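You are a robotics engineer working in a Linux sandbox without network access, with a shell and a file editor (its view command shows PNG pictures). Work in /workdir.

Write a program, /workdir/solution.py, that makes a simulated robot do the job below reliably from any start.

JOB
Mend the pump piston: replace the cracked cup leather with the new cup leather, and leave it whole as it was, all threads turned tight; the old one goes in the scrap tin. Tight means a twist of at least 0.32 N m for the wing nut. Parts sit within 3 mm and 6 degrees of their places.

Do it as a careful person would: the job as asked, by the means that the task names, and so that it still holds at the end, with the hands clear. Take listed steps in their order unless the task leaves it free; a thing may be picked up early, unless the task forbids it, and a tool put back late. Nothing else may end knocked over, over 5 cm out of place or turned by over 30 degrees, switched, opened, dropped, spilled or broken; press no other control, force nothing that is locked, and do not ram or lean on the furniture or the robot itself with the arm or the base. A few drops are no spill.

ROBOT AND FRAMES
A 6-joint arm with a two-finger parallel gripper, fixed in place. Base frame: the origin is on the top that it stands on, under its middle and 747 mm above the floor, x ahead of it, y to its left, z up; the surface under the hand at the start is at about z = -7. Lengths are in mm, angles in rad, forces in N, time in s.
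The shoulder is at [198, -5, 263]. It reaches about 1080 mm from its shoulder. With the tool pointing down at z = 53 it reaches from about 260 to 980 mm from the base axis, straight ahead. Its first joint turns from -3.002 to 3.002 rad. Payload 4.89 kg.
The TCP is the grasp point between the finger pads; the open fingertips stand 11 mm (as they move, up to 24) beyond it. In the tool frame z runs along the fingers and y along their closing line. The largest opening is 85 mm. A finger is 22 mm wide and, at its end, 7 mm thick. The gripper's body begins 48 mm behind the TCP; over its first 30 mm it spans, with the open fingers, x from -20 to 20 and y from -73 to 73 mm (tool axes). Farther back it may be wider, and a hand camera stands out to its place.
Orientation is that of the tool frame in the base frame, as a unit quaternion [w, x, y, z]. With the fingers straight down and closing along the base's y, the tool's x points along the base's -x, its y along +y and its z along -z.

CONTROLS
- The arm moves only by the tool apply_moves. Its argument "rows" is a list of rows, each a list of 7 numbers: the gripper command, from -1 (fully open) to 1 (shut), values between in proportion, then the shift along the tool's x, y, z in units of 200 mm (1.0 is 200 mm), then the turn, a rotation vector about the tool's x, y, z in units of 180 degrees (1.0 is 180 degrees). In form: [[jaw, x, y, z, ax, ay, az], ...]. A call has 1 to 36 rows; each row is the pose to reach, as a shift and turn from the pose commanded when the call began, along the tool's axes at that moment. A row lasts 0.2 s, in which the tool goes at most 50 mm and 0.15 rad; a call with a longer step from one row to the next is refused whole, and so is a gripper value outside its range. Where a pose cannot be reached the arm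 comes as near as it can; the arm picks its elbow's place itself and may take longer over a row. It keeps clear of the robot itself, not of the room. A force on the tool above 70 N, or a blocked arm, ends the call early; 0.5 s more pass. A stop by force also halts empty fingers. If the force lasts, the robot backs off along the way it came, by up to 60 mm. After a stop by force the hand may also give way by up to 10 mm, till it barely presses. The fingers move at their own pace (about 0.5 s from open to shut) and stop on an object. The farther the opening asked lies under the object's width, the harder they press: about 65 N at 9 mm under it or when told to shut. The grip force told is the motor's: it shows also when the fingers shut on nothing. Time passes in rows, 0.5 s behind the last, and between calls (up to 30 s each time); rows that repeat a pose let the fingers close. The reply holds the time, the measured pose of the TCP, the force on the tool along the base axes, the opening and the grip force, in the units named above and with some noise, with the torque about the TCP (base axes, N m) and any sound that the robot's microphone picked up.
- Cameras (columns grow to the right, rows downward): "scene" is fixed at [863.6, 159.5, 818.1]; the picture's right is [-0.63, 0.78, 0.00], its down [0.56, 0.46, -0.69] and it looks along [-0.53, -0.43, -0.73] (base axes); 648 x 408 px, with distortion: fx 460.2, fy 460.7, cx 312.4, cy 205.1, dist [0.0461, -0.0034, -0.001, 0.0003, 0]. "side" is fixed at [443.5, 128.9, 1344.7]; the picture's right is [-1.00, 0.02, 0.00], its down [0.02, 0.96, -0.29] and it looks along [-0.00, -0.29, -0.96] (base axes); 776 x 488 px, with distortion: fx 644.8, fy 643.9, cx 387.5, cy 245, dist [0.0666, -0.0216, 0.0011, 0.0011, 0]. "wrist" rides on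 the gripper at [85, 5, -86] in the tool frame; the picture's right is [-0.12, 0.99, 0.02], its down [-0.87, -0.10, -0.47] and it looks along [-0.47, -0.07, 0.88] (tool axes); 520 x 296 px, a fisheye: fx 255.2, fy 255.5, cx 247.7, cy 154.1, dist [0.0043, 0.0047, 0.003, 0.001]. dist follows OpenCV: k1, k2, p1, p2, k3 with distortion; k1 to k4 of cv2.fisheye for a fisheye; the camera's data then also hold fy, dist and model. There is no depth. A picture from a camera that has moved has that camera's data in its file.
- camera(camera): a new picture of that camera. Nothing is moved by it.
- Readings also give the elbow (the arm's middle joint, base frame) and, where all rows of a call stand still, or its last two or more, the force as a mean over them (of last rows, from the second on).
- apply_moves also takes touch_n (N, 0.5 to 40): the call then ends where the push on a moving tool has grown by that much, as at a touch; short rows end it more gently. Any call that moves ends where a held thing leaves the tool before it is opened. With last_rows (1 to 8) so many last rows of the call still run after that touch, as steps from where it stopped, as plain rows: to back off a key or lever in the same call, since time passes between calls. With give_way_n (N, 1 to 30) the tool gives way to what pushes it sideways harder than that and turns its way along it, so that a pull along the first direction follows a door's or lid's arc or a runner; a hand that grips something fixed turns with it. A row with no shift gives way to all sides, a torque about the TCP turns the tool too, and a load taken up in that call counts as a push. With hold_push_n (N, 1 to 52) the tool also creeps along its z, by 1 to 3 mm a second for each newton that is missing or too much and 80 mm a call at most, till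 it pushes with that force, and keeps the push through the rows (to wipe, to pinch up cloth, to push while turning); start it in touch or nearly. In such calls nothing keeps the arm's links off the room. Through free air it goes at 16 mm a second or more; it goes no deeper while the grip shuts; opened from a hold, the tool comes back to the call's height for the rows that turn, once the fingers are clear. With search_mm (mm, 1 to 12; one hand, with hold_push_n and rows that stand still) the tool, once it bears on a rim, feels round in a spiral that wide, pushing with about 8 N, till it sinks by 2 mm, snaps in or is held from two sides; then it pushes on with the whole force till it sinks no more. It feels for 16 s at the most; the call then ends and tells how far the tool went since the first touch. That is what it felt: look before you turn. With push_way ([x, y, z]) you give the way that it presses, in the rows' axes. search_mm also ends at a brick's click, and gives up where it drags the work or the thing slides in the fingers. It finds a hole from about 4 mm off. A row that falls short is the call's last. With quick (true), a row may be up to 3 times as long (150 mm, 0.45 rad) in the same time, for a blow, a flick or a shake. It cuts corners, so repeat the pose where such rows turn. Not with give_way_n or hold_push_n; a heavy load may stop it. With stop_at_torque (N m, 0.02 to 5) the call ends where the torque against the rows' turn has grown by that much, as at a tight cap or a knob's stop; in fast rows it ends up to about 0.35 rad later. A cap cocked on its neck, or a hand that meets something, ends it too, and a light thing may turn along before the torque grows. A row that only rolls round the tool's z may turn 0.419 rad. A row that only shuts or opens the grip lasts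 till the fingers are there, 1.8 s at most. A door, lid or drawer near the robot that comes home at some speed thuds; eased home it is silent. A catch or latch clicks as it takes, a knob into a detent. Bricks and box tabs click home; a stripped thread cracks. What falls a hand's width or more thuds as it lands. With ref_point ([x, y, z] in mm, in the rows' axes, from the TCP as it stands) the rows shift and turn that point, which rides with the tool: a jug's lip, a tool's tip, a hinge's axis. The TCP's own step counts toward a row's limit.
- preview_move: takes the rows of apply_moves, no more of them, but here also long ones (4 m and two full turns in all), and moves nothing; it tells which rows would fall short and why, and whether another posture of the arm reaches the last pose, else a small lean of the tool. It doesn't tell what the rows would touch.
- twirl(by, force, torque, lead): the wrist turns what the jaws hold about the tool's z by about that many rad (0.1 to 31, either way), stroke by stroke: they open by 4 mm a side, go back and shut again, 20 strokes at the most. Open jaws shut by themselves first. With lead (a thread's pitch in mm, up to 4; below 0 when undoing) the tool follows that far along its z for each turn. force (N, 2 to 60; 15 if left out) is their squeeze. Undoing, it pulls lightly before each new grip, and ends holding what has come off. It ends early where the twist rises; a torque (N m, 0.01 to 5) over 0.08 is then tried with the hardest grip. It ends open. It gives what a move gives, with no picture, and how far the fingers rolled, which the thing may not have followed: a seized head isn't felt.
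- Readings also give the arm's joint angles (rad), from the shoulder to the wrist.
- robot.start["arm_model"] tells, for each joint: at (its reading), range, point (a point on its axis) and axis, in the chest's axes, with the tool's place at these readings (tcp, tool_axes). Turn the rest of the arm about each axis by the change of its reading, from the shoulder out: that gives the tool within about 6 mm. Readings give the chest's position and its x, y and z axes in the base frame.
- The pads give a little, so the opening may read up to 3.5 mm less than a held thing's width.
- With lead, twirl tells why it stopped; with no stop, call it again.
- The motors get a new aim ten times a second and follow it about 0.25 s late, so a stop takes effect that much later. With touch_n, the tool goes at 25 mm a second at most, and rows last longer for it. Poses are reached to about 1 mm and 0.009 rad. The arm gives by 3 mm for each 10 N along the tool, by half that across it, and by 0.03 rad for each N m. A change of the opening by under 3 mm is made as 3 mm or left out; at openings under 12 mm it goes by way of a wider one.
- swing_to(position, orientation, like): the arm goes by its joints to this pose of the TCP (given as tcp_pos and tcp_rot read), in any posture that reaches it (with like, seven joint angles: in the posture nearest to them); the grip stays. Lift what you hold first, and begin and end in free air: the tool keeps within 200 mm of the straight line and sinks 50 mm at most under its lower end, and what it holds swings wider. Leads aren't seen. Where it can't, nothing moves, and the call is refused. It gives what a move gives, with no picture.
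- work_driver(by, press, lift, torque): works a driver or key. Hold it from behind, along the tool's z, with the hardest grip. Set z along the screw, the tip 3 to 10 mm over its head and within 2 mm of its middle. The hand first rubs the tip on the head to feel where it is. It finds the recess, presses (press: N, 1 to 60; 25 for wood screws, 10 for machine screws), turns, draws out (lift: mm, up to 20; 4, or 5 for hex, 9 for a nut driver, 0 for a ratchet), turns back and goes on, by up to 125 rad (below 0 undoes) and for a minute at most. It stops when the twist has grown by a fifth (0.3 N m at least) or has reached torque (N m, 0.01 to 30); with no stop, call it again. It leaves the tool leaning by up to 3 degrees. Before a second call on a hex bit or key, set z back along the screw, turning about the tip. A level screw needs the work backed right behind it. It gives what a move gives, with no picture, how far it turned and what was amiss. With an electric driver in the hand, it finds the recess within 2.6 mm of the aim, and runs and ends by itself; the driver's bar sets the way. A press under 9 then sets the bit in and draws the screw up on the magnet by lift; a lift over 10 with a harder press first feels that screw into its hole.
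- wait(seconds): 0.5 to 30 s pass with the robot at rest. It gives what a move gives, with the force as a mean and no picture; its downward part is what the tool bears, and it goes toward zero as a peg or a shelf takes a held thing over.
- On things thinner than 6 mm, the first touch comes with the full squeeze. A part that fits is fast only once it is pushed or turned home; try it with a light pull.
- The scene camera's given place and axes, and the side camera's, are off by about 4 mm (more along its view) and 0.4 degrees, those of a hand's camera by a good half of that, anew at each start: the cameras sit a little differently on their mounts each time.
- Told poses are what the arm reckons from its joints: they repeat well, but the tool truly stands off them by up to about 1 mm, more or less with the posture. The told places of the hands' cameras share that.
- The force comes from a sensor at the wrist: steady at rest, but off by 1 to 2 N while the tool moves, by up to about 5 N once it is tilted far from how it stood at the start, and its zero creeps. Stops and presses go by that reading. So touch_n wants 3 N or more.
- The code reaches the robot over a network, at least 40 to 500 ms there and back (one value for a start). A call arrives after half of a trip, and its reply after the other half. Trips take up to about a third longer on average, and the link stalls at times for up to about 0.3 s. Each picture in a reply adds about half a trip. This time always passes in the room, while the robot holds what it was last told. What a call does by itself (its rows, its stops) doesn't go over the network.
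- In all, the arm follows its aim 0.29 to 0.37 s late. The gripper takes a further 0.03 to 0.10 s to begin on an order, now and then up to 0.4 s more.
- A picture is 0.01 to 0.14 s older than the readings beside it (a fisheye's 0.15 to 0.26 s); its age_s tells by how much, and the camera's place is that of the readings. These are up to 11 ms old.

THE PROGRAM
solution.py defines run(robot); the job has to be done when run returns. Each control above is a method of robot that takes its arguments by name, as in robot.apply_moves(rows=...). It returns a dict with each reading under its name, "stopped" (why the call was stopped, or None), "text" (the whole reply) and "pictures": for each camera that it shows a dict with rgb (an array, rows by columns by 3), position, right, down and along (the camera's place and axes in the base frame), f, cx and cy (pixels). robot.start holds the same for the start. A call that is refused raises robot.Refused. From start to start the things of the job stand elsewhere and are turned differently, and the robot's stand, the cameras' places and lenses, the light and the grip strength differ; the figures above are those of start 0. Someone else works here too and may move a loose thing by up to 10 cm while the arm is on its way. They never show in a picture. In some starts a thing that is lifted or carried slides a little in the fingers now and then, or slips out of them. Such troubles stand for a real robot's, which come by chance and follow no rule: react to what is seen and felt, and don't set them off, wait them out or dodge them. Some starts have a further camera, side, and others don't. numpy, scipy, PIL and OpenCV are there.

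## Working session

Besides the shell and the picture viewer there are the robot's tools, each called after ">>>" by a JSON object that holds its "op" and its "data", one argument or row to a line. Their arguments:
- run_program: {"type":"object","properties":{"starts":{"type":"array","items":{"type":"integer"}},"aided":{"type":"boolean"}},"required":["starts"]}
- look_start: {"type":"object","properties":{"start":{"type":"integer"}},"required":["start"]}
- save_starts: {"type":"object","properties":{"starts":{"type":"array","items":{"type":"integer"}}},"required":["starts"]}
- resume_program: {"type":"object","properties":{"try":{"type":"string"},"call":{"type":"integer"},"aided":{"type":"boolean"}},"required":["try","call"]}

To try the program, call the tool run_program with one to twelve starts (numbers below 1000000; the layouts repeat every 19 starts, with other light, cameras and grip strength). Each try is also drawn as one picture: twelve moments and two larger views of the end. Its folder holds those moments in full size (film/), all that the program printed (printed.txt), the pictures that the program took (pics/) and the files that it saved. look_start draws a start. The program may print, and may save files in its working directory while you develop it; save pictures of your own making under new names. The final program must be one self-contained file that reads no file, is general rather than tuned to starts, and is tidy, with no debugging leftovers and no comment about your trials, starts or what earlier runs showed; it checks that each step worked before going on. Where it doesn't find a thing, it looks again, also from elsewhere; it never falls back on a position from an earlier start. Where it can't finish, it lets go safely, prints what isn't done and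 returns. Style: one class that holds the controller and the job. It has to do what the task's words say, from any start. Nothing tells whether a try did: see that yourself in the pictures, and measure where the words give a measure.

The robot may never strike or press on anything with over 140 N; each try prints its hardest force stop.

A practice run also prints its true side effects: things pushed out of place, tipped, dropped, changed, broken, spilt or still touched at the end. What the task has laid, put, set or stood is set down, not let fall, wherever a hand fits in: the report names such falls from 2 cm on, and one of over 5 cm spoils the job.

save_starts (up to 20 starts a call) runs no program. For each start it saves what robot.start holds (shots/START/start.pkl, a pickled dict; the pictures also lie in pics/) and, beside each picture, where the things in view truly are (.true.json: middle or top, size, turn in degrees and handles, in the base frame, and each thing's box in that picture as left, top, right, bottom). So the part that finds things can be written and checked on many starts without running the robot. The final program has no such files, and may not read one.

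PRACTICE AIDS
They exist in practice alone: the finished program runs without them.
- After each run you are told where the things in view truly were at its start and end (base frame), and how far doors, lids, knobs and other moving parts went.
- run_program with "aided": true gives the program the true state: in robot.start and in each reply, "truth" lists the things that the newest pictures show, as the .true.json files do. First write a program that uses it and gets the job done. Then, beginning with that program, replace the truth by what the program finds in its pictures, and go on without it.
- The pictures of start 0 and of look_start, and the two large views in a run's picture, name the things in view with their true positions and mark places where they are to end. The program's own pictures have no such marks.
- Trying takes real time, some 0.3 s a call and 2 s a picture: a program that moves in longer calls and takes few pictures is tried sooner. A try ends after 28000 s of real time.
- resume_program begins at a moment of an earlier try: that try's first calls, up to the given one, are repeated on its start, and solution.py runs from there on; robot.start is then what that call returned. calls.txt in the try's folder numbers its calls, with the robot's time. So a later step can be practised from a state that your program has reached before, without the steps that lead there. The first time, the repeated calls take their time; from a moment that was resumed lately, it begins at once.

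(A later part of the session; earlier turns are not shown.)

View /tmp/a.png

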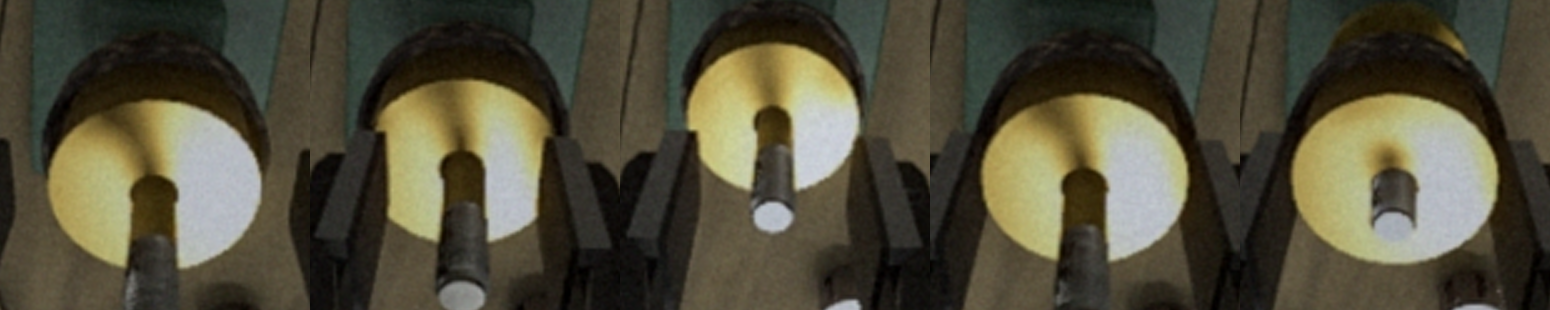

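```bash
cd /workdir && ls dev && cat dev/mk.sh && wc -l dev/vis.py dev/job.py dev/wrap.py && cat dev/vis.py
```

```text
base.py
cal.pkl
cam.py
coarse.py
data.py
dbg.py
e1.py
e2.py
e3.py
e4.py
e5.py
e6.py
e7.py
e8.py
job.py
job_v1.py
mk.sh
mont.py
res.py
shots.py
t1.py
t10.py
t11.py
t12.py
t13.py
t14.py
t15.py
t2.py
t3.py
t4.py
t5.py
t6.py
t7.py
t8.py
t9.py
tools_m.py
tools_ov.py
tr.sh
vis.py
vis_v1.py
wrap.py
x1.py
x2.py
x3.py
cd /workdir; cat dev/vis.py dev/job.py dev/wrap.py $@ > solution.py; python3 -c "import solution"
  467 dev/vis.py
  841 dev/job.py
   59 dev/wrap.py
 1367 total
"""Mend the pump piston: strip the rod, swap the cup leather, build it up again and tighten the wing nut.

Lengths are in mm, angles in rad, forces in N.  Things are found by laying models of them over the edges in the
hand camera's pictures; heights, seats and the nut's twist are felt.
"""
from functools import lru_cache
from types import SimpleNamespace as Bag

import cv2
import numpy as np
from scipy.spatial import ConvexHull
from scipy.spatial.transform import Rotation

UP = np.array([0., 0., 1.])
ROD_TOP = 160.
PITCH = 1.5
HUB_TOP = 13.8  # over the wing nut's foot
TIGHT, TWIST = .32, .6  # N m: what counts as tight, and what the nut is given
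HOLD_DOWN = 50.  # the push on the nut that keeps the loose jig from turning with it
GIVE, SWAY = .43, .1  # mm that the arm yields for each newton of a downward push: upward, and away from its base
ROLL_LIMIT = 2.75  # of the wrist's last joint
SWING_LIMIT = 1.72  # of the first joint near the bench; beyond it the upper arm meets the robot's stand
LEANS = -.5, 1.3  # how far the hand can lean near the bench, camera down and camera up
# Sizes at scale 1.  seat: height of the part's foot over the bench when it is on the rod; tips: height of the
# fingertips over its foot in the grip; waist: height of the middle of its widest stretch; squeeze: how far the
# opening asked lies under its width; either_way: whether it may end upside down.
PARTS = {
    'old leather': Bag(seat=89., radius=28., height=16., tips=5., waist=8., squeeze=11., soft=True, either_way=True),
    'new leather': Bag(seat=89., radius=28., height=16., tips=5., waist=8., squeeze=11., soft=True, either_way=False),
    'spreader': Bag(seat=92.5, radius=23.5, height=25., tips=15., waist=12.5, squeeze=10., soft=False, either_way=True),
    'valve cage': Bag(seat=118.5, radius=19., height=30., tips=7., waist=15., squeeze=10., soft=False, either_way=True),
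    'wing nut': Bag(seat=148.5, radius=24., height=26., tips=8., waist=20., squeeze=12., soft=False, either_way=False),
}
NUT = 'wing nut'
# Points on the outside of the fingers, the gripper's body, its camera and the wrist, in the tool's frame.
HAND = np.array([(i * x, j * y, z) for i in (-1, 1) for j in (-1, 1) for x, y, z in (
    (11, 42, 5), (16, 60, -25), (20, 73, -48), (20, 25, -48), (38, 15, -85), (42, 25, -150), (45, 45, -230),
    (60, 60, -330))] + [(x, y, -80) for x in (70, 112) for y in (-25, 30)], float)


# ---------------------------------------------------------------- poses

def rot(vector):
    return Rotation.from_rotvec(vector).as_matrix()


def pose(p, R=np.eye(3), s=1.):
    """A frame at p with the axes R, for a model of scale s."""
    return Bag(p=np.array(p, float), R=R, s=s)


def compose(frame, local):
    return pose(frame.p + frame.R @ local.p, frame.R @ local.R, local.s)


def relative(frame, other):
    return pose((other.p - frame.p) @ frame.R, frame.R.T @ other.R, other.s)


def place(at, points):
    return at.p + at.s * np.asarray(points) @ at.R.T


def heading(vector):
    return np.arctan2(vector[1], vector[0])


def tilt(at):
    return np.arccos(np.clip(at.R[2, 2], -1, 1))


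def tool_pose(stop):
    """The tool's pose at a stop: x, y, z, yaw, and lean about the closing line from fingers straight down."""
    return pose(stop[:3], rot(stop[3] * UP) @ rot([0, np.pi + stop[4], 0]))


def moved(stop, up=0., turn=0.):
    return stop + [0, 0, up, turn, 0]


def bearing(point):
    """The angle of the arm's first joint with the tool upright over a point."""
    x, y = point[0] - 60, point[1]
    return np.arctan2(y, x) - np.arcsin(133.3 / np.maximum(np.hypot(x, y), 133.3))


def screwed(stop, turn):
    """The stop after a turn that follows the rod's thread."""
    return moved(stop, turn * PITCH / (2 * np.pi), turn)


def pressed(stop, force):
    """What to aim at so that the tool stays at a stop and pushes down with a force."""
    return stop - force * np.array([SWAY * np.cos(bearing(stop)), SWAY * np.sin(bearing(stop)), GIVE, 0, 0])


def reach_of_tips(width):
    """How far the fingertips stand beyond the TCP at an opening."""
    return np.sqrt(57.1 ** 2 - (width / 2 - 4.9) ** 2) - 32.3


# ---------------------------------------------------------------- models

def ring(bore, radius, low, high, lit=(0, 0), taper=0.):
    """An upright tube.  Each row of its edges holds a point, the edge's direction and its lighter side (0: either).

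    lit tells whether the top face is known to be lighter than what lies inside it, and than what lies outside it.
    taper is how much both radii shrink for each mm down from the top.
    """
    def at_height(r, z):
        return r - taper * (high - z)

    def edge(r, a, z, way, side=0):
        return (at_height(r, z) * np.cos(a), at_height(r, z) * np.sin(a), z, *way, side)

    def holds(q):
        r, z = np.hypot(q[..., 0], q[..., 1]), q[..., 2]
        return (r > at_height(bore, z) + .1) & (r < at_height(radius, z) - .1) & (z > low + .1) & (z < high - .1)

    def flanks(eye):
        spread = np.arccos(min(1., radius / np.hypot(*eye[:2])))
        return [edge(radius, heading(eye) + way * spread, z, UP)
                for way in (-1, 1) for z in np.arange(low + 2, high - 1, 3.) if spread]

    edges = [edge(r, a, z, (-np.sin(a), np.cos(a), 0), side * (z == high))
             for r, side in ((bore, lit[0]), (radius, -lit[1])) if r
             for a in np.linspace(0, 2 * np.pi, int(14 + 1.5 * r), endpoint=False) for z in (low, high)]
    return Bag(edges=np.array(edges), holds=holds, flanks=flanks)


def prism(face, sweep):
    """A convex face swept along a vector, in the same form as a ring."""
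    near = np.array(face, float)
    far = near + sweep
    edges = []
    for a, b in [*zip(near, np.roll(near, 1, 0)), *zip(far, np.roll(far, 1, 0)), *zip(near, far)]:
        length = np.linalg.norm(b - a)
        edges += [(*p, *(b - a) / length, 0) for p in np.linspace(a, b, int(1.5 * np.sqrt(length)) + 2)[1:-1]]
    planes = np.unique(ConvexHull(np.vstack([near, far])).equations.round(6), axis=0)
    return Bag(edges=np.array(edges), holds=lambda q: (q @ planes[:, :3].T + planes[:, 3] < -.1).all(-1),
               flanks=lambda eye: [])


def slab(length, width, low, high):
    return prism([(i * length / 2, j * width / 2, low) for i, j in ((1, 1), (-1, 1), (-1, -1), (1, -1))],
                 (high - low) * UP)


@lru_cache(None)
def part_shape(name, z=0.):
    """A part of the piston with its foot at height z."""
    if name == NUT:
        wing = (8, 0), (24, 14.5), (24, 26), (17, 26), (8, 13)
        return [ring(5.4, 10.4, z, z + 13.4),
                *(prism([(side * x, -3, z + h) for x, h in wing], (0, 6, 0)) for side in (-1, 1))]
    part = PARTS[name]
    if part.soft:
        return [ring(5.5, 25.8, z, z + 4), ring(25.8, part.radius, z, z + 16.3, [name == 'new leather'] * 2, .09)]
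    bore, height = (5.4, 25.) if name == 'spreader' else (6.6, 30.)
    return [ring(bore, part.radius, z, z + height, (1, 0))]


def part_points(name, at):
    return place(at, np.vstack([solid.edges[:, :3] for solid in part_shape(name)]))


def turned_over(name, at):
    """The pose of a part that fills the same room the other way up."""
    return pose(place(at, PARTS[name].height * UP), at.R @ rot([np.pi, 0, 0]), at.s)


def jig_shape(names=()):
    """The jig with its rod and piston plate, and these parts on the rod."""
    shape = [slab(149, 98.5, 0, 12), slab(48, 39, 12, 57), ring(0, 24, 79, 89), ring(0, 4.5, 89, ROD_TOP)]
    return shape + [solid for name in names for solid in part_shape(name, PARTS[name].seat)]


def hidden(shape, points, eye):
    """Which points the shape hides from the eye, all in the shape's frame."""
    rays = eye - points
    rays /= np.linalg.norm(rays, axis=1, keepdims=True)
    along = points[:, None] + rays[:, None] * np.r_[.6, 1.2, 2:30:1.5, 30:170:4.][:, None]
    return np.any([solid.holds(along).any(1) for solid in shape], axis=0)


def outline(view, shape, at):
    """The edges of a shape that the camera sees, in the shape's frame."""
    eye = (view.pos - at.p) @ at.R / at.s
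    edges = np.vstack([solid.edges for solid in shape] + [edge for solid in shape for edge in solid.flanks(eye)])
    return edges[~hidden(shape, edges[:, :3], eye)]


# ---------------------------------------------------------------- pictures

def make_view(picture):
    return Bag(rgb=picture['rgb'].astype(np.float32), pos=np.array(picture['position'], float),
               axes=np.array([picture['right'], picture['down'], picture['along']], float),
               f=np.array([picture['f'], picture.get('fy', picture['f'])]), c=np.array([picture['cx'], picture['cy']]),
               dist=np.array(picture.get('dist', np.zeros(5))), fisheye=picture.get('model') == 'fisheye',
               clear=np.ones(picture['rgb'].shape[:2], np.float32), slopes={})


def remount(view, change):
    """The view with its camera shifted and turned on the hand."""
    shift, turn = view.tool.R @ change[:3], rot(view.tool.R @ change[3:])
    return Bag(**{**vars(view), 'pos': view.pos + shift, 'axes': view.axes @ turn.T})


def project(view, points):
    x, y, z = np.moveaxis((points - view.pos) @ view.axes.T, -1, 0)
    if view.fisheye:
        r = np.hypot(x, y) + 1e-9
        angle = np.arctan2(r, z)
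        gain = angle * np.polyval([*view.dist[3::-1], 1], np.minimum(angle ** 2, 2.5)) / r
        return np.stack([x * gain, y * gain], -1) * view.f + view.c
    k1, k2, p1, p2, k3 = view.dist
    x, y = x / np.maximum(z, 1e-3), y / np.maximum(z, 1e-3)
    r2 = np.minimum(x * x + y * y, 1.2)
    gain = np.polyval([k3, k2, k1, 1], r2)
    return np.stack([x * gain + 2 * p1 * x * y + p2 * (r2 + 2 * x * x),
                     y * gain + 2 * p2 * x * y + p1 * (r2 + 2 * y * y)], -1) * view.f + view.c


def sample(image, pixels):
    return cv2.remap(image, np.clip(pixels, -9, 9999).astype(np.float32), None, cv2.INTER_LINEAR)


def slopes(view, blur):
    """Colour gradients along columns and rows, in units of the picture's own grain."""
    if blur not in view.slopes:
        colours = view.rgb @ np.float32([[.58, .58, .58], [1.1, -1.1, 0], [.6, .6, -1.2]]).T
        smooth = cv2.GaussianBlur(colours, (0, 0), blur)
        gx, gy = cv2.Scharr(smooth, -1, 1, 0), cv2.Scharr(smooth, -1, 0, 1)
        grain = np.sqrt(np.percentile((gx ** 2 + gy ** 2).sum(-1), 40))
        view.slopes[blur] = gx / grain, gy / grain
    return view.slopes[blur]


def edge_pixels(view, edges, at, shifts=0.):
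    """Where edge points lie in the picture, and the normals of the edges there."""
    points = place(at, edges[:, :3]) + shifts
    pixels = project(view, points)
    along = project(view, points + .3 * edges[:, 3:6] @ at.R.T) - pixels
    return pixels, along[..., ::-1] * [-1, 1] / (np.linalg.norm(along, axis=-1, keepdims=True) + 1e-9)


def edge_power(view, pixels, normals, sides, blur):
    """The squared gradient across the edges, and how well (-1 to 1) the picture bears these edges out."""
    gx, gy = (sample(g, pixels) for g in slopes(view, blur))
    rise = gx * normals[..., :1] + gy * normals[..., 1:]
    across, total = (rise ** 2).sum(-1), (gx ** 2 + gy ** 2).sum(-1)
    return across, (2 * across - total) / (total + 8) * sample(view.clear, pixels) * (rise[..., 0] * sides >= 0)


def match(views, shape, at, shifts=np.zeros((1, 3)), blur=.7, most=400):
    """How well the shape agrees with the pictures at each shift from a pose."""
    total, weight = 0., 0.
    for view in views:
        edges = outline(view, shape, at)
        edges = edges[np.unique(np.linspace(0, len(edges) - 1, most).astype(int))]
        pixels, normals = edge_pixels(view, edges, at, shifts[:, None])
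        total += edge_power(view, pixels, normals, edges[:, 6], blur)[1].mean(1)
        weight += sample(view.clear, pixels).mean(1)
    return total / np.maximum(weight, .6)


def evidence(views, shape, at):
    """Grows with each edge of the shape that the pictures show, and falls with each that they lack."""
    return sum((match([view], shape, at)[0] - .2) * len(outline(view, shape, at)) for view in views)


def grid(radius, step):
    a = np.arange(-(radius // step), radius // step + 1) * step
    shifts = np.stack(np.meshgrid(a, a, [0.]), -1).reshape(-1, 3)
    return shifts[np.linalg.norm(shifts, axis=1) <= radius]


def nearest_edges(view, shape, at, reach):
    """The shape's edge points, each with the picture's edge next to it, its normal and a weight."""
    edges = outline(view, shape, at)
    pixels, normals = edge_pixels(view, edges, at)
    steps = np.arange(-reach - 1, reach + 1.1, .5)
    lines = pixels[:, None] + steps[:, None] * normals[:, None]
    power, agree = edge_power(view, lines, normals[:, None], edges[:, 6:], .7)
    power = cv2.blur(np.sqrt(power), (3, 1))
    before, here, after = power[:, :-2], power[:, 1:-1], power[:, 2:]
    merit = ((here > before) & (here >= after)) * agree[:, 1:-1].clip(0) * np.exp(-(steps[1:-1] / reach) ** 2)
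    best = np.arange(len(edges)), merit.argmax(1)
    bend = np.maximum(2 * here - before - after, 1e-6)
    offset = steps[1:-1][best[1]] + .25 * ((after - before) / bend)[best].clip(-1, 1)
    return edges[:, :3], pixels + offset[:, None] * normals, normals, merit[best]


def fit(views, shape, start, slack, frame=np.eye(3), mount_slack=(0,) * 6, reaches=(4, 3, 2, 1.5, 1.5)):
    """Draws a shape onto the edges in the pictures.

    slack tells how far the pose may be off: shifts and turns about the frame's axes, then the scale.  mount_slack
    tells the same of the camera on the hand.  The result is a pose with its score and the change of the mount.
    """
    slack = np.r_[slack, mount_slack]
    free = np.diag(slack)[slack > 0]

    def state(x):
        d = x @ free
        return (pose(start.p + frame @ d[:3], rot(frame @ d[3:6]) @ start.R, start.s + d[6]),
                [remount(view, d[7:]) for view in views])

    def misses(x):
        at, seen = state(x)
        return np.concatenate([((project(view, place(at, points)) - goals) * normals).sum(1)
                               for view, (points, goals, normals, _) in zip(seen, edges)])

    x = np.zeros(len(free))
    for reach in reaches:
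        found, seen = state(x)
        edges = [nearest_edges(view, shape, found, reach) for view in seen]
        merit, miss = np.concatenate([edge[3] for edge in edges]), misses(x)
        slope = np.stack([misses(x + .01 * unit) - miss for unit in np.eye(len(x))], 1) / .01
        step = np.zeros(len(x))
        for _ in range(5):
            weighted = slope.T * merit / (1 + (2 * (miss + slope @ step) / reach) ** 2) ** 2
            step = -np.linalg.solve(weighted @ slope + np.eye(len(x)), weighted @ miss + x)
        x += step
    found, seen = state(x)
    found.score, found.mount = match(seen, shape, found)[0], (x @ free)[7:]
    return found


def mask_hull(view, corners, margin=3):
    hull = cv2.convexHull(np.clip(project(view, corners), -2000, 2000).astype(np.int32))
    cv2.fillConvexPoly(view.clear, hull, 0)
    cv2.polylines(view.clear, [hull], True, 0, 2 * margin)


def hand_view(picture, tool, width, mount):
    """A picture of the hand's camera, with the fingers masked out."""
    view = make_view(picture)
    view.tool = tool
    view = remount(view, mount)
    tip, half = reach_of_tips(width), width / 2
    fingers = [(11, [(half, tip), (half + 8, tip), (half + 13, tip - 40), (half, tip - 40)]),
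               (16, [(half + 2, tip - 38), (half + 22, tip - 38), (half + 36, tip - 60), (75, -60), (8, -60)])]
    for depth, section in fingers:
        for side in (-1, 1):
            mask_hull(view, place(tool, [(x, side * y, z) for x in (-depth, depth) for y, z in section]), 2)
    mask_hull(view, place(tool, [(x, y, -46) for x in (-22, 22) for y in (-40, 40)]))
    if view.fisheye:
        rows, columns = np.indices(view.clear.shape)
        view.clear[np.hypot(columns - view.c[0], rows - view.c[1]) > .5 * view.clear.shape[1]] = 0
    return view


# ---------------------------------------------------------------- the bench from above

def top_view(views, centre, radius, step):
    """The pictures laid flat on the level plane through a point, as logarithms of colour ratios and of brightness."""
    a = np.arange(-radius, radius + 1., step)
    cells = np.stack(np.meshgrid(a, a, [0.]), -1)[:, :, 0] + centre
    rgb, count = 0., 0.
    for view in views:
        pixels = project(view, cells)
        seen = sample(view.clear, pixels) > .99
        rgb, count = rgb + sample(cv2.blur(view.rgb, (3, 3)), pixels) * seen[..., None], count + seen
    r, g, b = np.moveaxis(np.log(rgb / np.maximum(count, 1)[..., None] + 6), -1, 0)
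    return Bag(cells=cells, step=step, seen=count > 0, red=r - g, yellow=g - b, light=(r + g + b) / 3,
               warmth=r - g + .4 * (g - b))


def distance(top, point):
    return np.linalg.norm(top.cells[..., :2] - point[:2], axis=-1)


def peaks(top, values, count, apart):
    """The indices of the highest values that lie so far apart."""
    values, found = values.copy(), []
    for _ in range(count):
        found.append(np.unravel_index(values.argmax(), values.shape))
        values[distance(top, top.cells[found[-1]]) < apart] = -np.inf
    return found


PATCH_YAWS = np.arange(0, np.pi, np.pi / 18)


def patch_scores(top, inside, outside, length, width):
    """For each yaw and cell, how much it looks like the middle of a rectangle of one colour on another."""
    a = np.arange(-(120 // top.step), 120 // top.step + 1) * top.step
    x, y = np.meshgrid(a, a)

    def mean(values, band):
        kernel = np.float32(band / band.sum())
        return (cv2.filter2D(np.float32(values * top.seen), -1, kernel, borderType=cv2.BORDER_CONSTANT)
                / np.maximum(cv2.filter2D(np.float32(top.seen), -1, kernel, borderType=cv2.BORDER_CONSTANT), .5))

    scores = []
    for yaw in PATCH_YAWS:
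        out = np.maximum(abs(x * np.cos(yaw) + y * np.sin(yaw)) - length / 2,
                         abs(y * np.cos(yaw) - x * np.sin(yaw)) - width / 2)
        scores.append(mean(inside, (out > -30) & (out < -2)) * mean(outside, (out > 2) & (out < 24)) ** 2)
    return np.array(scores)


def best_patches(top, scores, count):
    return [Bag(p=top.cells[i], R=rot(PATCH_YAWS[scores[:, i[0], i[1]].argmax()] * UP), score=scores.max(0)[i])
            for i in peaks(top, scores.max(0), count, 120)]


def green_plates(groups, centre, radius, step, count):
    """The likeliest places of the jig's green plate on the wooden bench, from groups of pictures."""
    scores = 0.
    for views in groups:
        top = top_view(views, centre, radius, step)
        white = top.seen & (top.light >= np.percentile(top.light[top.seen], 85))
        red, yellow = top.red - .7 * np.median(top.red[white]), top.yellow - .5 * np.median(top.yellow[white])
        green = np.clip((-.05 - red) / .2, 0, 1) * np.clip((yellow + .12) / .1, 0, 1)
        wood = np.clip((red + .06) / .1, 0, 1) * np.clip((red + yellow) / .1, 0, 1)
        scores += patch_scores(top, green, wood, 146, 98) ** 2
    return best_patches(top, scores * (abs(distance(top, np.zeros(2)) - 575) < 325), count)


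def warmth_at(views, point):
    top = top_view(views, point, 20, 2.)
    return np.median(top.warmth[abs(distance(top, point) - 13) < 5])


def rest_poses(name, bench, scale, tumbled):
    """The ways in which a part can lie with its middle over a point of the bench."""
    part = PARTS[name]
    if name == NUT:
        ways = [(0, 0, 12, np.pi)] + [(np.pi / 2, .31, 16, 2 * np.pi), (np.pi / 2, -.31, 16, 2 * np.pi),
                                      (2.1, 0, 16, 2 * np.pi), (np.pi, 0, 12, np.pi)] * tumbled
    elif part.soft:
        ways = [(0, 0, 1, 0), (.26, 0, 8, 2 * np.pi)] + [(1.48, 0, 16, 2 * np.pi), (np.pi, 0, 1, 0)] * tumbled
    else:
        ways = [(0, 0, 1, 0)] + [(np.pi / 2, 0, 10, np.pi)] * tumbled
    poses = []
    for tipped, rolled, count, span in ways:
        for yaw in np.linspace(0, span, count, endpoint=False):
            at = pose(bench, rot(yaw * UP) @ rot([tipped, 0, 0]) @ rot(rolled * UP), scale)
            at.p += bench - [*place(at, part.height / 2 * UP)[:2], part_points(name, at)[:, 2].min()]
            poses.append(at)
    return poses


def scan(views, shape, poses, radius, step, count, plane=np.eye(3)):
    """The best few of these poses, each shifted in a plane to where it agrees most with the pictures."""
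    shifts, found = grid(radius, step) @ plane.T, []
    nearest = min(np.linalg.norm(view.pos - poses[0].p) for view in views)
    blur = float(np.clip(round(.6 * step * views[0].f[0] / nearest * 2) / 2, .7, 2))
    for at in poses:
        scores = match(views, shape, at, shifts, blur, 100)
        found.append(Bag(**vars(pose(at.p + shifts[scores.argmax()], at.R, at.s)), score=scores.max()))
    return sorted(found, key=lambda at: -at.score)[:count]


def small_things(views, centre, radius):
    """Places on a level plane where edges run all ways, as they do round a small part and not in the wood's grain."""
    total, weight = 0., 0.
    for view in views:
        top = top_view([view], centre, radius, 2.5)
        inner = cv2.erode(np.float32(top.seen), np.ones((5, 5)))
        colours = cv2.GaussianBlur(np.float32(np.dstack([top.light, 3 * top.red, 2 * top.yellow])), (0, 0), .8)
        gx, gy = cv2.Sobel(colours, -1, 1, 0), cv2.Sobel(colours, -1, 0, 1)
        xx, xy, yy = (gx * gx).sum(-1), (gx * gy).sum(-1), (gy * gy).sum(-1)
        xx, xy, yy = (cv2.GaussianBlur(v * inner / (xx + yy + .25), (0, 0), 6) for v in (xx, xy, yy))
        total, weight = total + xx + yy - np.hypot(xx - yy, 2 * xy), weight + cv2.GaussianBlur(inner, (0, 0), 6)
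    return top, total / np.maximum(weight, .6)
```

```bash
cd /workdir && sed -n 1,420p dev/job.py
```

```text
class PistonJob:
    """The arm's controller and the job.  A step that does not work raises RuntimeError and is tried afresh."""

    def __init__(self, robot):
        self.robot = robot
        self.reading = robot.start
        self.told = self.tool()
        self.aim = np.array([*self.told.p, heading(self.told.R[:, 1]) - np.pi / 2, 0.])
        self.width = 85.
        self.mount = np.zeros(6)
        self.jig = self.tin = self.held = self.room = self.colours = None
        self.survey = []
        self.stack = ['old leather', 'spreader', 'valve cage', NUT]
        self.lying = {}
        self.fallen = set()
        self.blocked = []

    # ------------------------------------------------------------ moving

    def tool(self):
        w, x, y, z = self.reading['tcp_rot']
        return pose(self.reading['tcp_pos'], Rotation.from_quat([x, y, z, w]).as_matrix())

    def push(self):
        """The upward force on the tool."""
        return self.reading.get('mean force', self.reading['force'])[2]

    def twist(self):
        return self.reading['wrist_torque'][2]

    def go(self, *stops, width=None, rest=0, pace=36., **limits):
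        """Moves through the stops, or sets the opening where one is a plain number.  Tells whether a limit ended it."""
        self.width = self.width if width is None else width
        here, path = self.aim, []
        for stop in stops:
            if np.isscalar(stop):
                self.width = stop
                path.append((here, stop))
                continue
            shift, turn = np.linalg.norm((stop - here)[:3]), np.linalg.norm((stop - here)[3:])
            rolls = shift < .4 * turn and stop[4] == here[4] == 0
            count = max(1, int(np.ceil(max(shift / pace, turn / (.395 if rolls else .135)))))
            first = 0 if rolls and not path else 1
            path += [(row, self.width) for row in np.linspace(here, stop, count + 1)[first:]]
            here = stop
        path += [(here, self.width)] * rest
        while path:
            count = next((i for i, (row, _) in enumerate(path[:36]) if abs(row[3] - self.aim[3]) > np.pi + 1e-6), 36)
            if self.send(path[:count], limits):
                return True
            path = path[count:]
        return False

    def send(self, path, limits):
        rows = []
        for stop, width in path:
            step = relative(self.told, tool_pose(stop))
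            turn = Rotation.from_matrix(step.R).as_rotvec()
            if np.linalg.norm(turn) > 3 and turn[2] * (stop[3] - self.aim[3]) > 0:
                turn = -turn
            rows.append([float(v) for v in (np.clip(1 - width / 42.5, -1, 1), *step.p / 200, *turn / np.pi)])
        self.reading = self.robot.apply_moves(rows=rows, **limits)
        why, tool = self.reading['stopped'], self.tool()
        short = not why and np.linalg.norm(tool.p - path[-1][0][:3]) > 6 + GIVE * np.linalg.norm(self.reading['force'])
        if not why and not short:
            self.aim = path[-1][0]
            self.told = tool_pose(self.aim)
            return False
        ends = [self.aim] + [stop for stop, _ in path]
        line = np.vstack([np.linspace(a, b, 200) for a, b in zip(ends, ends[1:])])
        turned = (line[:, 3] + np.pi / 2 - heading(tool.R[:, 1]) + np.pi) % (2 * np.pi) - np.pi
        self.aim = line[np.argmin(np.linalg.norm(line[:, :3] - tool.p, axis=1) + 50 * abs(turned))]
        self.told = tool_pose(self.aim)
        if "row's line" not in (why or ''):
            self.aim[:3], self.told = tool.p, tool
        if short or 'asked' not in why:
            raise RuntimeError(why or 'the arm fell short')
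        return True

    def wrist_zero(self, point):
        """The hand's yaw over a point at which the wrist's last joint is in the middle of its range."""
        turned = (bearing(point) - bearing(self.aim) + np.pi) % (2 * np.pi) - np.pi
        return self.aim[3] + self.reading['joint angles'][-1] + turned

    def clearance(self, points):
        """How far points lie from the leaflets, the robot's stand and the bench's edge."""
        cells = (np.atleast_2d(points)[:, :2] - self.room.cells[0, 0, :2]) / self.room.step
        columns, rows = np.clip(cells.round().astype(int), 0, len(self.room.cells) - 1).T
        return self.room.clearance[rows, columns]

    def crowding(self, stop):
        """Grows as the hand at a stop comes near the tall things, the jig or the end of the arm's reach."""
        points = place(tool_pose(stop), HAND)
        gaps = np.where(points[:, 2] < 290, self.clearance(points), np.inf)
        if np.linalg.norm(stop[:2] - self.jig.p[:2]) > 20:
            from_rod = np.linalg.norm((points - self.jig.p)[:, :2], axis=1)
            gaps = np.minimum(gaps, 1.5 * np.maximum(from_rod - 35, points[:, 2] - self.level(ROD_TOP) - 15))
        gaps = np.minimum(gaps, 900 - np.linalg.norm(points[:, :2], axis=1))
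        return (np.clip(45 - gaps, 0, None) ** 2).sum()

    def yaws(self, point, base, every, limit=ROLL_LIMIT):
        """The yaws that lie whole steps from a base and within the wrist's range over a point."""
        zero = self.wrist_zero(point)
        yaws = base + every * (np.arange(-12, 13) + round((zero - base) / every))
        return yaws[abs(yaws - zero) <= limit]

    def awkwardness(self, stop):
        return self.crowding(stop) + 10 * abs(stop[3] - self.aim[3]) + 5 * (stop[3] - self.wrist_zero(stop)) ** 2

    def best_yaw(self, point, base=None, every=np.pi / 6, lean=0.):
        """The yaw that keeps the hand and its camera clearest just over a point of the bench."""
        yaws = self.yaws(point, self.aim[3] if base is None else base, every, ROLL_LIMIT if lean < .6 else 1.6)
        return min(yaws, key=lambda yaw: self.awkwardness(np.array([*point[:2], self.jig.p[2] + 30, yaw, lean])))

    def travel(self, goal, width=None):
        """Goes up, across and down to a stop, over the top of the jig where the way leads near it."""
        way = np.linspace(self.aim[:2], goal[:2], 20)
        height, upright = max(self.aim[2], goal[2]), np.ones(5)
        if np.linalg.norm(way[-1] - way[0]) > 25 or np.linalg.norm((goal - self.aim)[3:]) > .4:
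            near_jig = np.linalg.norm(way - self.jig.p[:2], axis=1).min() < 165
            tight = near_jig or self.clearance(way).min() < 110
            height = max(height, self.level(ROD_TOP) + 55 if tight else self.jig.p[2] + 90)
            upright[4] = 0.
        first, last = moved(self.aim, height - self.aim[2]), moved(goal, height - goal[2])
        across = [first * upright, last * upright] if first[4] or last[4] else []
        self.go(first, *across, last, goal, width=width, rest=1)

    def rise(self, height):
        """Goes straight up to a height, if it is lower, and sets the hand upright."""
        lifted = moved(self.aim, max(0., height - self.aim[2]))
        self.go(lifted, lifted * [1, 1, 1, 1, 0], rest=1)

    def level(self, height):
        """The z of a height of the jig's model."""
        return self.jig.p[2] + self.jig.s * height

    def over_rod(self, z, yaw=None):
        return np.array([*self.jig.p[:2], z, self.aim[3] if yaw is None else yaw, 0.])

    # ------------------------------------------------------------ looking

    def look(self):
        picture = self.robot.camera(camera='wrist')['pictures']['wrist']
        return hand_view(picture, self.tool(), self.reading['gripper_width'], self.mount)

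    def look_round(self, count, step):
        """Pictures from where the hand is, with a roll of the wrist between them."""
        zero, span = self.wrist_zero(self.aim), step * (count - 1)
        way = 1 if self.aim[3] < zero else -1
        first = zero + way * np.clip(way * (self.aim[3] - zero), -ROLL_LIMIT, ROLL_LIMIT - span)
        views = []
        for yaw in first + way * step * np.arange(count):
            if abs(yaw - self.aim[3]) > .01:
                self.go(moved(self.aim, turn=yaw - self.aim[3]), rest=1)
            views.append(self.see_held() if self.held else self.look())
        return views

    def look_down_on(self, point, z):
        self.travel(np.array([*point[:2], z, self.best_yaw(point), 0]), width=None if self.held else 85.)
        return self.look_round(4, np.pi / 2)

    def jig_in(self, views, guess, radius):
        """The whole piston on its jig, fitted to pictures from on high."""
        shape = jig_shape(self.stack)
        poses = [pose([*guess.p[:2], -5.], rot(turn * UP) @ guess.R, .97) for turn in (-.16, -.08, 0, .08, .16)]
        start = scan(views, shape, poses, radius, 3., 1)[0]
        return fit(views, shape, start, [3, 3, 6, 0, 0, .1, .03], mount_slack=[2, 2, 0, .005, .005, 0])

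    def find_jig(self):
        """Goes over the likeliest places in the fixed cameras' pictures, then along the bench, till the jig shows."""
        groups = [[make_view(picture)] for picture in self.robot.start['pictures'].values()]
        places = [guess.p for guess in green_plates(groups, 6 * UP, 900, 6., 2)]
        places += [rot((heading(places[0]) + a) * UP) @ [520., 0, 0] for a in (0, -.6, .6, -1.2, 1.2)]
        self.rise(400.)
        for spot in places:
            for _ in range(2):
                arc = np.linspace([np.hypot(*self.aim[:2]), heading(self.aim), self.aim[3]],
                                  [np.hypot(*spot[:2]), heading(spot), self.wrist_zero(spot) - 2.7], 5)[1:]
                self.go(*[np.array([r * np.cos(a), r * np.sin(a), 400., yaw, 0]) for r, a, yaw in arc], rest=1)
                self.survey = self.look_round(4, np.pi / 2)
                guess = green_plates([self.survey], np.array([*spot[:2], 6.]), 350, 4., 1)[0]
                jig = self.jig_in(self.survey, guess, 18)
                log('jig', guess.score, jig)
                if jig.score < .35:
                    break
                if np.linalg.norm((jig.p - spot)[:2]) < 60:
                    self.jig = jig
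                    return
                spot = jig.p
        raise RuntimeError('the jig was not found')

    def measure_jig(self):
        """Finds the rod from close by and, as it is seen from all sides, how the camera sits on the hand."""
        def refit(names, start, mount):
            views = [remount(view, mount) for view in self.survey + close]
            start = scan(views[-4:], jig_shape(names), [start], 6, 1., 1)[0]
            at = fit(views, jig_shape(names), start, [3, 3, 4, 0, 0, .1, .02], mount_slack=[3, 3, 0, .005, .005, 0],
                     reaches=(4, 3, 2, 2, 1.5, 1.5))
            at.mount += mount
            return at

        self.go(self.over_rod(400.), self.over_rod(self.level(ROD_TOP) + 55, self.aim[3] + .7), rest=1)
        close = self.look_round(4, np.pi / 2)
        jig = max((refit(self.stack[:-1], self.jig, np.r_[shift, 0, 0, 0]) for shift in grid(3.5, 3.5)),
                  key=lambda at: at.score)
        nut = relative(jig, self.nut_in([remount(view, jig.mount) for view in close], jig))
        jig = refit(self.stack if abs(nut.R[0, 0]) > .995 else self.stack[:-1], jig, jig.mount)
        score = match([remount(view, jig.mount) for view in close], jig_shape(self.stack[:-1]), jig)[0]
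        log('measured', jig, jig.mount, score)
        if score < .33:
            raise RuntimeError('the jig is not where it was seen')
        self.jig = jig
        self.shift_mount(jig.mount)

    def shift_mount(self, change):
        self.mount = self.mount + change
        self.survey = [remount(view, change) for view in self.survey]

    def nut_in(self, views, jig):
        """The wing nut's pose on the rod."""
        shape = part_shape(NUT)
        lifts = np.outer(np.arange(-2., 14), UP)
        poses = []
        for yaw in np.arange(0, np.pi, np.pi / 36):
            at = pose(place(jig, PARTS[NUT].seat * UP), rot(yaw * UP), jig.s)
            scores = match(views, shape, at, lifts, 1.)
            poses.append((scores.max(), pose(at.p + lifts[scores.argmax()], at.R, at.s)))
        return fit(views, shape, max(poses, key=lambda item: item[0])[1], [.5, .5, 1, 0, 0, .1, 0], reaches=(2, 1.5, 1.5))

    def coolness(self, top):
        """0 where the top view has the bench's colour, 1 where it is grey."""
        return np.clip((self.colours.wood - top.warmth) / max(self.colours.wood - self.colours.grey, .15), 0, 1)

    def tin_in(self, views, centre, radius):
        top = top_view(views, np.array([*centre[:2], self.jig.p[2] + 22]), radius + 100, 4.)
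        cool = self.coolness(top)
        allowed = (distance(top, self.jig.p) > 100) & (distance(top, centre) < radius)
        return best_patches(top, patch_scores(top, cool, 1 - cool, 143, 123) * allowed, 1)[0]

    def map_bench(self):
        """Takes the bench's colour, the tin's place and the clearance from tall things out of the survey."""
        top = top_view(self.survey, self.jig.p + 10 * UP, 520, 5.)
        around = top.seen & (abs(distance(top, self.jig.p) - 160) < 60)
        x, y, _ = np.moveaxis(abs((top.cells - self.jig.p) @ self.jig.R), -1, 0)
        wood, green = np.median(top.warmth[around]), np.median(top.warmth[(abs(x - 58) < 8) & (y < 40)])
        self.colours = Bag(wood=wood, grey=green + .1, worn=wood - .14)
        self.tin = self.tin_in(self.survey, self.jig.p, 430)
        log('tin', self.tin)
        low = (distance(top, self.jig.p) < 100) | (distance(top, self.tin.p) < 105)
        tall = cv2.morphologyEx(np.uint8((self.coolness(top) > .6) & top.seen), cv2.MORPH_OPEN, np.ones((3, 3)))
        _, labels, sizes, _ = cv2.connectedComponentsWithStats(tall * ~low)
        free = cv2.morphologyEx(np.uint8((labels == 0) | (sizes[labels, 4] < 150)), cv2.MORPH_OPEN, np.ones((15, 15)))
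        labels = cv2.connectedComponents(free)[1]
        bench = np.uint8(labels == labels[len(labels) // 2, len(labels) // 2])
        top.clearance = cv2.distanceTransform(bench, cv2.DIST_L2, 5) * top.step
        self.room = top

    def take_stock(self, _):
        self.find_jig()
        self.measure_jig()
        self.map_bench()
        self.lying['new leather'] = pose(self.likely_places(self.survey, 'new leather', self.jig.p, 460, False)[0])

    def track_jig(self, views, names):
        """The jig's pose with these parts on its rod, looked for farther off if it has left its place."""
        shape, slack = jig_shape(names), [3, 3, 0, 0, 0, .1, 0]
        turns = [pose(self.jig.p, rot(a * UP) @ self.jig.R, self.jig.s) for a in np.arange(-16, 16) * np.pi / 32]
        jig = fit(views, shape, scan(views, shape, turns[14:19], 8, 1.5, 1)[0], slack, reaches=(3, 2, 1.5, 1.5))
        if match(views, shape[:1], jig)[0] < .35:
            rough = scan(views, shape[:1], turns, 130, 6., 3)
            jig = max([jig] + [fit(views, shape, at, slack) for at in scan(views, shape, rough, 8, 1.5, 3)],
                      key=lambda at: at.score)
        return jig

    def see_jig(self, name):
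        """Looks at the jig from two sides with the hand empty, and notes whether a part is the top one on the rod."""
        below = [other for other in self.stack if other != name]
        for height in (55, 55, 200, 55):
            self.travel(self.over_rod(self.level(ROD_TOP) + height, self.best_yaw(self.jig.p)), width=85.)
            views = self.look_round(2, np.pi)
            jig = self.track_jig(views, below)
            if name == NUT:
                part = self.nut_in(views, jig)
                there = part.score > .33
            else:
                part = self.track_jig(views, below + [name])
                there = evidence(views, jig_shape(below + [name]), part) > evidence(views, jig_shape(below), jig)
                jig = part if there else jig
            log('see jig', name, there, jig, part.score, evidence(views, jig_shape(below + [name]), jig), evidence(views, jig_shape(below), jig), jig.p - self.jig.p)
            if jig.score > .3:
                settled = np.linalg.norm(jig.p - self.jig.p) < 10 and height < 100
                self.jig, self.stack = jig, below + [name] * bool(there)
                if self.stack == ['old leather']:
                    self.colours.worn = warmth_at(views, place(jig, (PARTS['old leather'].seat + 6) * UP))
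                if settled:
                    return part
        raise RuntimeError('the jig is not to be seen')

    def part_in(self, views, name, centre, radius, tumbled=False):
        """The best fit of a part that lies near a point of the bench."""
        shape, soft = part_shape(name), PARTS[name].soft
        levels = (0, 5, 10) if soft or tumbled else (0,)
        poses = [at for z in levels
                 for at in rest_poses(name, np.array([*centre[:2], self.jig.p[2] + z]), self.jig.s, tumbled)]
        rough = scan(views, shape, poses, radius, 2.5, 6)
        slack = [3, 3, 3, .1, .1, .1, 0] if soft or tumbled else [3, 3, 1, 0, 0, .2, 0]
        return max((fit(views, shape, at, slack) for at in scan(views, shape, rough, 3, 1., 4)), key=lambda at: at.score)

    def likely_places(self, views, name, centre, radius, tumbled):
        """Where a part may lie, the likeliest place first."""
        top, busy = small_things(views, np.array([*centre[:2], self.jig.p[2] + 15]), radius)
        busy *= self.clearance(top.cells.reshape(-1, 3)).reshape(busy.shape) > 10
        busy *= abs(distance(top, np.zeros(2)) - 600) < 340
        for other, at in self.lying.items():
            busy *= (distance(top, at.p) > 25) | (other == name)
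        shape, found = part_shape(name), []
        for index in peaks(top, busy * (distance(top, self.jig.p) > 35), int(radius / 20), 35):
            spot = np.array([*top.cells[index][:2], self.jig.p[2]])
            poses = [at for z in (0, 9) for at in rest_poses(name, spot + z * UP, self.jig.s, tumbled)
                     if not .01 < tilt(at) < 1]
            found += scan(views, shape, poses, 30, 2.5, 1)
        spots = [place(at, PARTS[name].height / 2 * UP) for at in sorted(found, key=lambda at: -at.score)]
        return [spot for i, spot in enumerate(spots) if all(np.linalg.norm(spot - other) > 40 for other in spots[:i])]

    def see_part(self, name, spot, tumbled):
        """Looks at a place from close by; gives the part's pose, or None if it is not there."""
        for _ in range(3):
            crowded = np.linalg.norm((spot - self.jig.p)[:2]) < 160 or self.clearance(spot)[0] < 60
            height = self.level(ROD_TOP) + 45 if crowded else self.jig.p[2] + 95
            self.travel(np.array([*spot[:2], height, self.best_yaw(spot), 0]), width=85.)
            views = self.look_round(2, .75 * np.pi)
            at = self.part_in(views, name, spot, 30, tumbled)
            middle = place(at, PARTS[name].height / 2 * UP)
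            worn = warmth_at(views, middle) < self.colours.worn + .12
            log('see part', name, at, worn)
            if at.score < .42 or PARTS[name].soft and worn != (name == 'old leather'):
                return None
            if np.linalg.norm((middle - spot)[:2]) < 20:
                return at
            spot = middle
        return None

    def find_part(self, name):
        """Looks where a part was last seen, then round there from on high, then over the whole bench."""
        last = self.lying.get(name)
        at = last and self.see_part(name, last.p, name in self.fallen)
        for centre, height, radius in (((last or self.jig).p, 260, 220), (self.jig.p, 400, 480)):
            if at is None:
                for spot in self.likely_places(self.look_down_on(centre, height), name, centre, radius, True)[:3]:
                    at = at or self.see_part(name, spot, True)
        if at is None:
            raise RuntimeError(f'the {name} was not found')
        self.lying[name] = at
        return at

    def see_tin(self):
        """Looks at the tin from right over it, and over the whole bench if it is not where it was."""
        for _ in range(5):
            self.travel(np.array([*self.tin.p[:2], 300, self.tin_yaw(), 0]))
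            tin = self.tin_in([self.see_held() if self.held else self.look()], self.tin.p, 130)
            log('tin', tin)
            settled = tin.score > .5 and np.linalg.norm((tin.p - self.tin.p)[:2]) < 20
            self.tin = tin if tin.score > .5 else self.tin_in(self.look_down_on(self.jig.p, 400), self.jig.p, 430)
            if settled:
                return
        raise RuntimeError('the scrap tin was not found')

    def tin_yaw(self):
        return self.best_yaw(self.tin.p, heading(self.tin.R[:, 1]), np.pi)

    def free_place(self):
        """A bare patch of the bench near the jig, with room for the hand."""
        top = self.room
        from_jig = distance(top, self.jig.p)
        around = top.seen & (abs(from_jig - 180) < 80) & (top.clearance > 20)
        odd = np.sqrt(sum(((cv2.medianBlur(np.float32(v), 5) - np.median(v[around])) / spread) ** 2
                          for v, spread in ((top.red, .05), (top.yellow, .08), (top.light, .25))))
        odd = cv2.dilate(np.where(top.seen, np.minimum(odd, 3), 1.5), cv2.getStructuringElement(cv2.MORPH_ELLIPSE, (25, 25)))
        cost = (100 * np.clip(odd - .7, 0, None) + .5 * from_jig + 5 * np.clip(175 - from_jig, 0, None)
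                + 1.5 * np.clip(130 - top.clearance, 0, None)
                + 3 * np.clip(abs(distance(top, np.zeros(2)) - 570) - 200, 0, None)
                + 5000 * np.clip(abs(bearing(top.cells.T).T) - SWING_LIMIT, 0, None))
        for point, gap in [(self.tin.p, 150)] + [(p, 95) for p in self.blocked + [at.p for at in self.lying.values()]]:
            cost += 10 * np.clip(gap - distance(top, point), 0, None)
        return np.array([*top.cells[peaks(top, -cost, 1, 1)[0]][:2], self.jig.p[2]])

    # ------------------------------------------------------------ holding

    def span(self, name):
        return 2 * PARTS[name].radius * self.jig.s

    def grips(self, name, at):
        """The ways to take a part as it lies, each with its stop and the lean that would then set the part upright."""
        part, tip = PARTS[name], reach_of_tips(self.span(name) - 2)
        floor = part_points(name, at)[:, 2].min() + 1.5
        if name == NUT:
            yaws = self.yaws(at.p, heading(at.R[:, 0]) + np.pi / 2, np.pi)
        elif np.sin(tilt(at)) > .09:
            yaws = self.yaws(at.p, heading(at.R[:, 2]), np.pi)
        else:
            yaws = self.yaws(at.p, self.aim[3], np.pi / 6)
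        if tilt(at) < .09:
            at = pose(at.p, rot(heading(at.R[:, 0]) * UP), at.s)
        for yaw in yaws:
            tipped = np.arctan2(at.R[:, 2] @ [np.cos(yaw), np.sin(yaw), 0], at.R[2, 2])
            tipped -= 2 * np.pi * (tipped > 2.8)
            if abs(tipped) < -LEANS[0]:
                stop = np.array([*(at.p + (part.tips + tip) * at.R[:, 2]), yaw, tipped * (abs(tipped) > .03)])
                yield Bag(at=at, stop=stop, righting=0.)
            for lean in (LEANS[0], 0., -LEANS[0]):
                axes = tool_pose([0, 0, 0, yaw, lean]).R
                point = place(at, part.waist * UP) - axes @ [-4 * np.sign(lean), 0, tip - 10]
                lowest = point[2] - tip * np.cos(lean) - 11 * abs(np.sin(lean))
                point -= axes[:, 2] * max(0., floor - lowest) / np.cos(lean)
                if abs(lean - tipped) > .2:
                    yield Bag(at=at, stop=np.array([*point, yaw, lean]), righting=lean - tipped)

    def best_grip(self, name, at):
```

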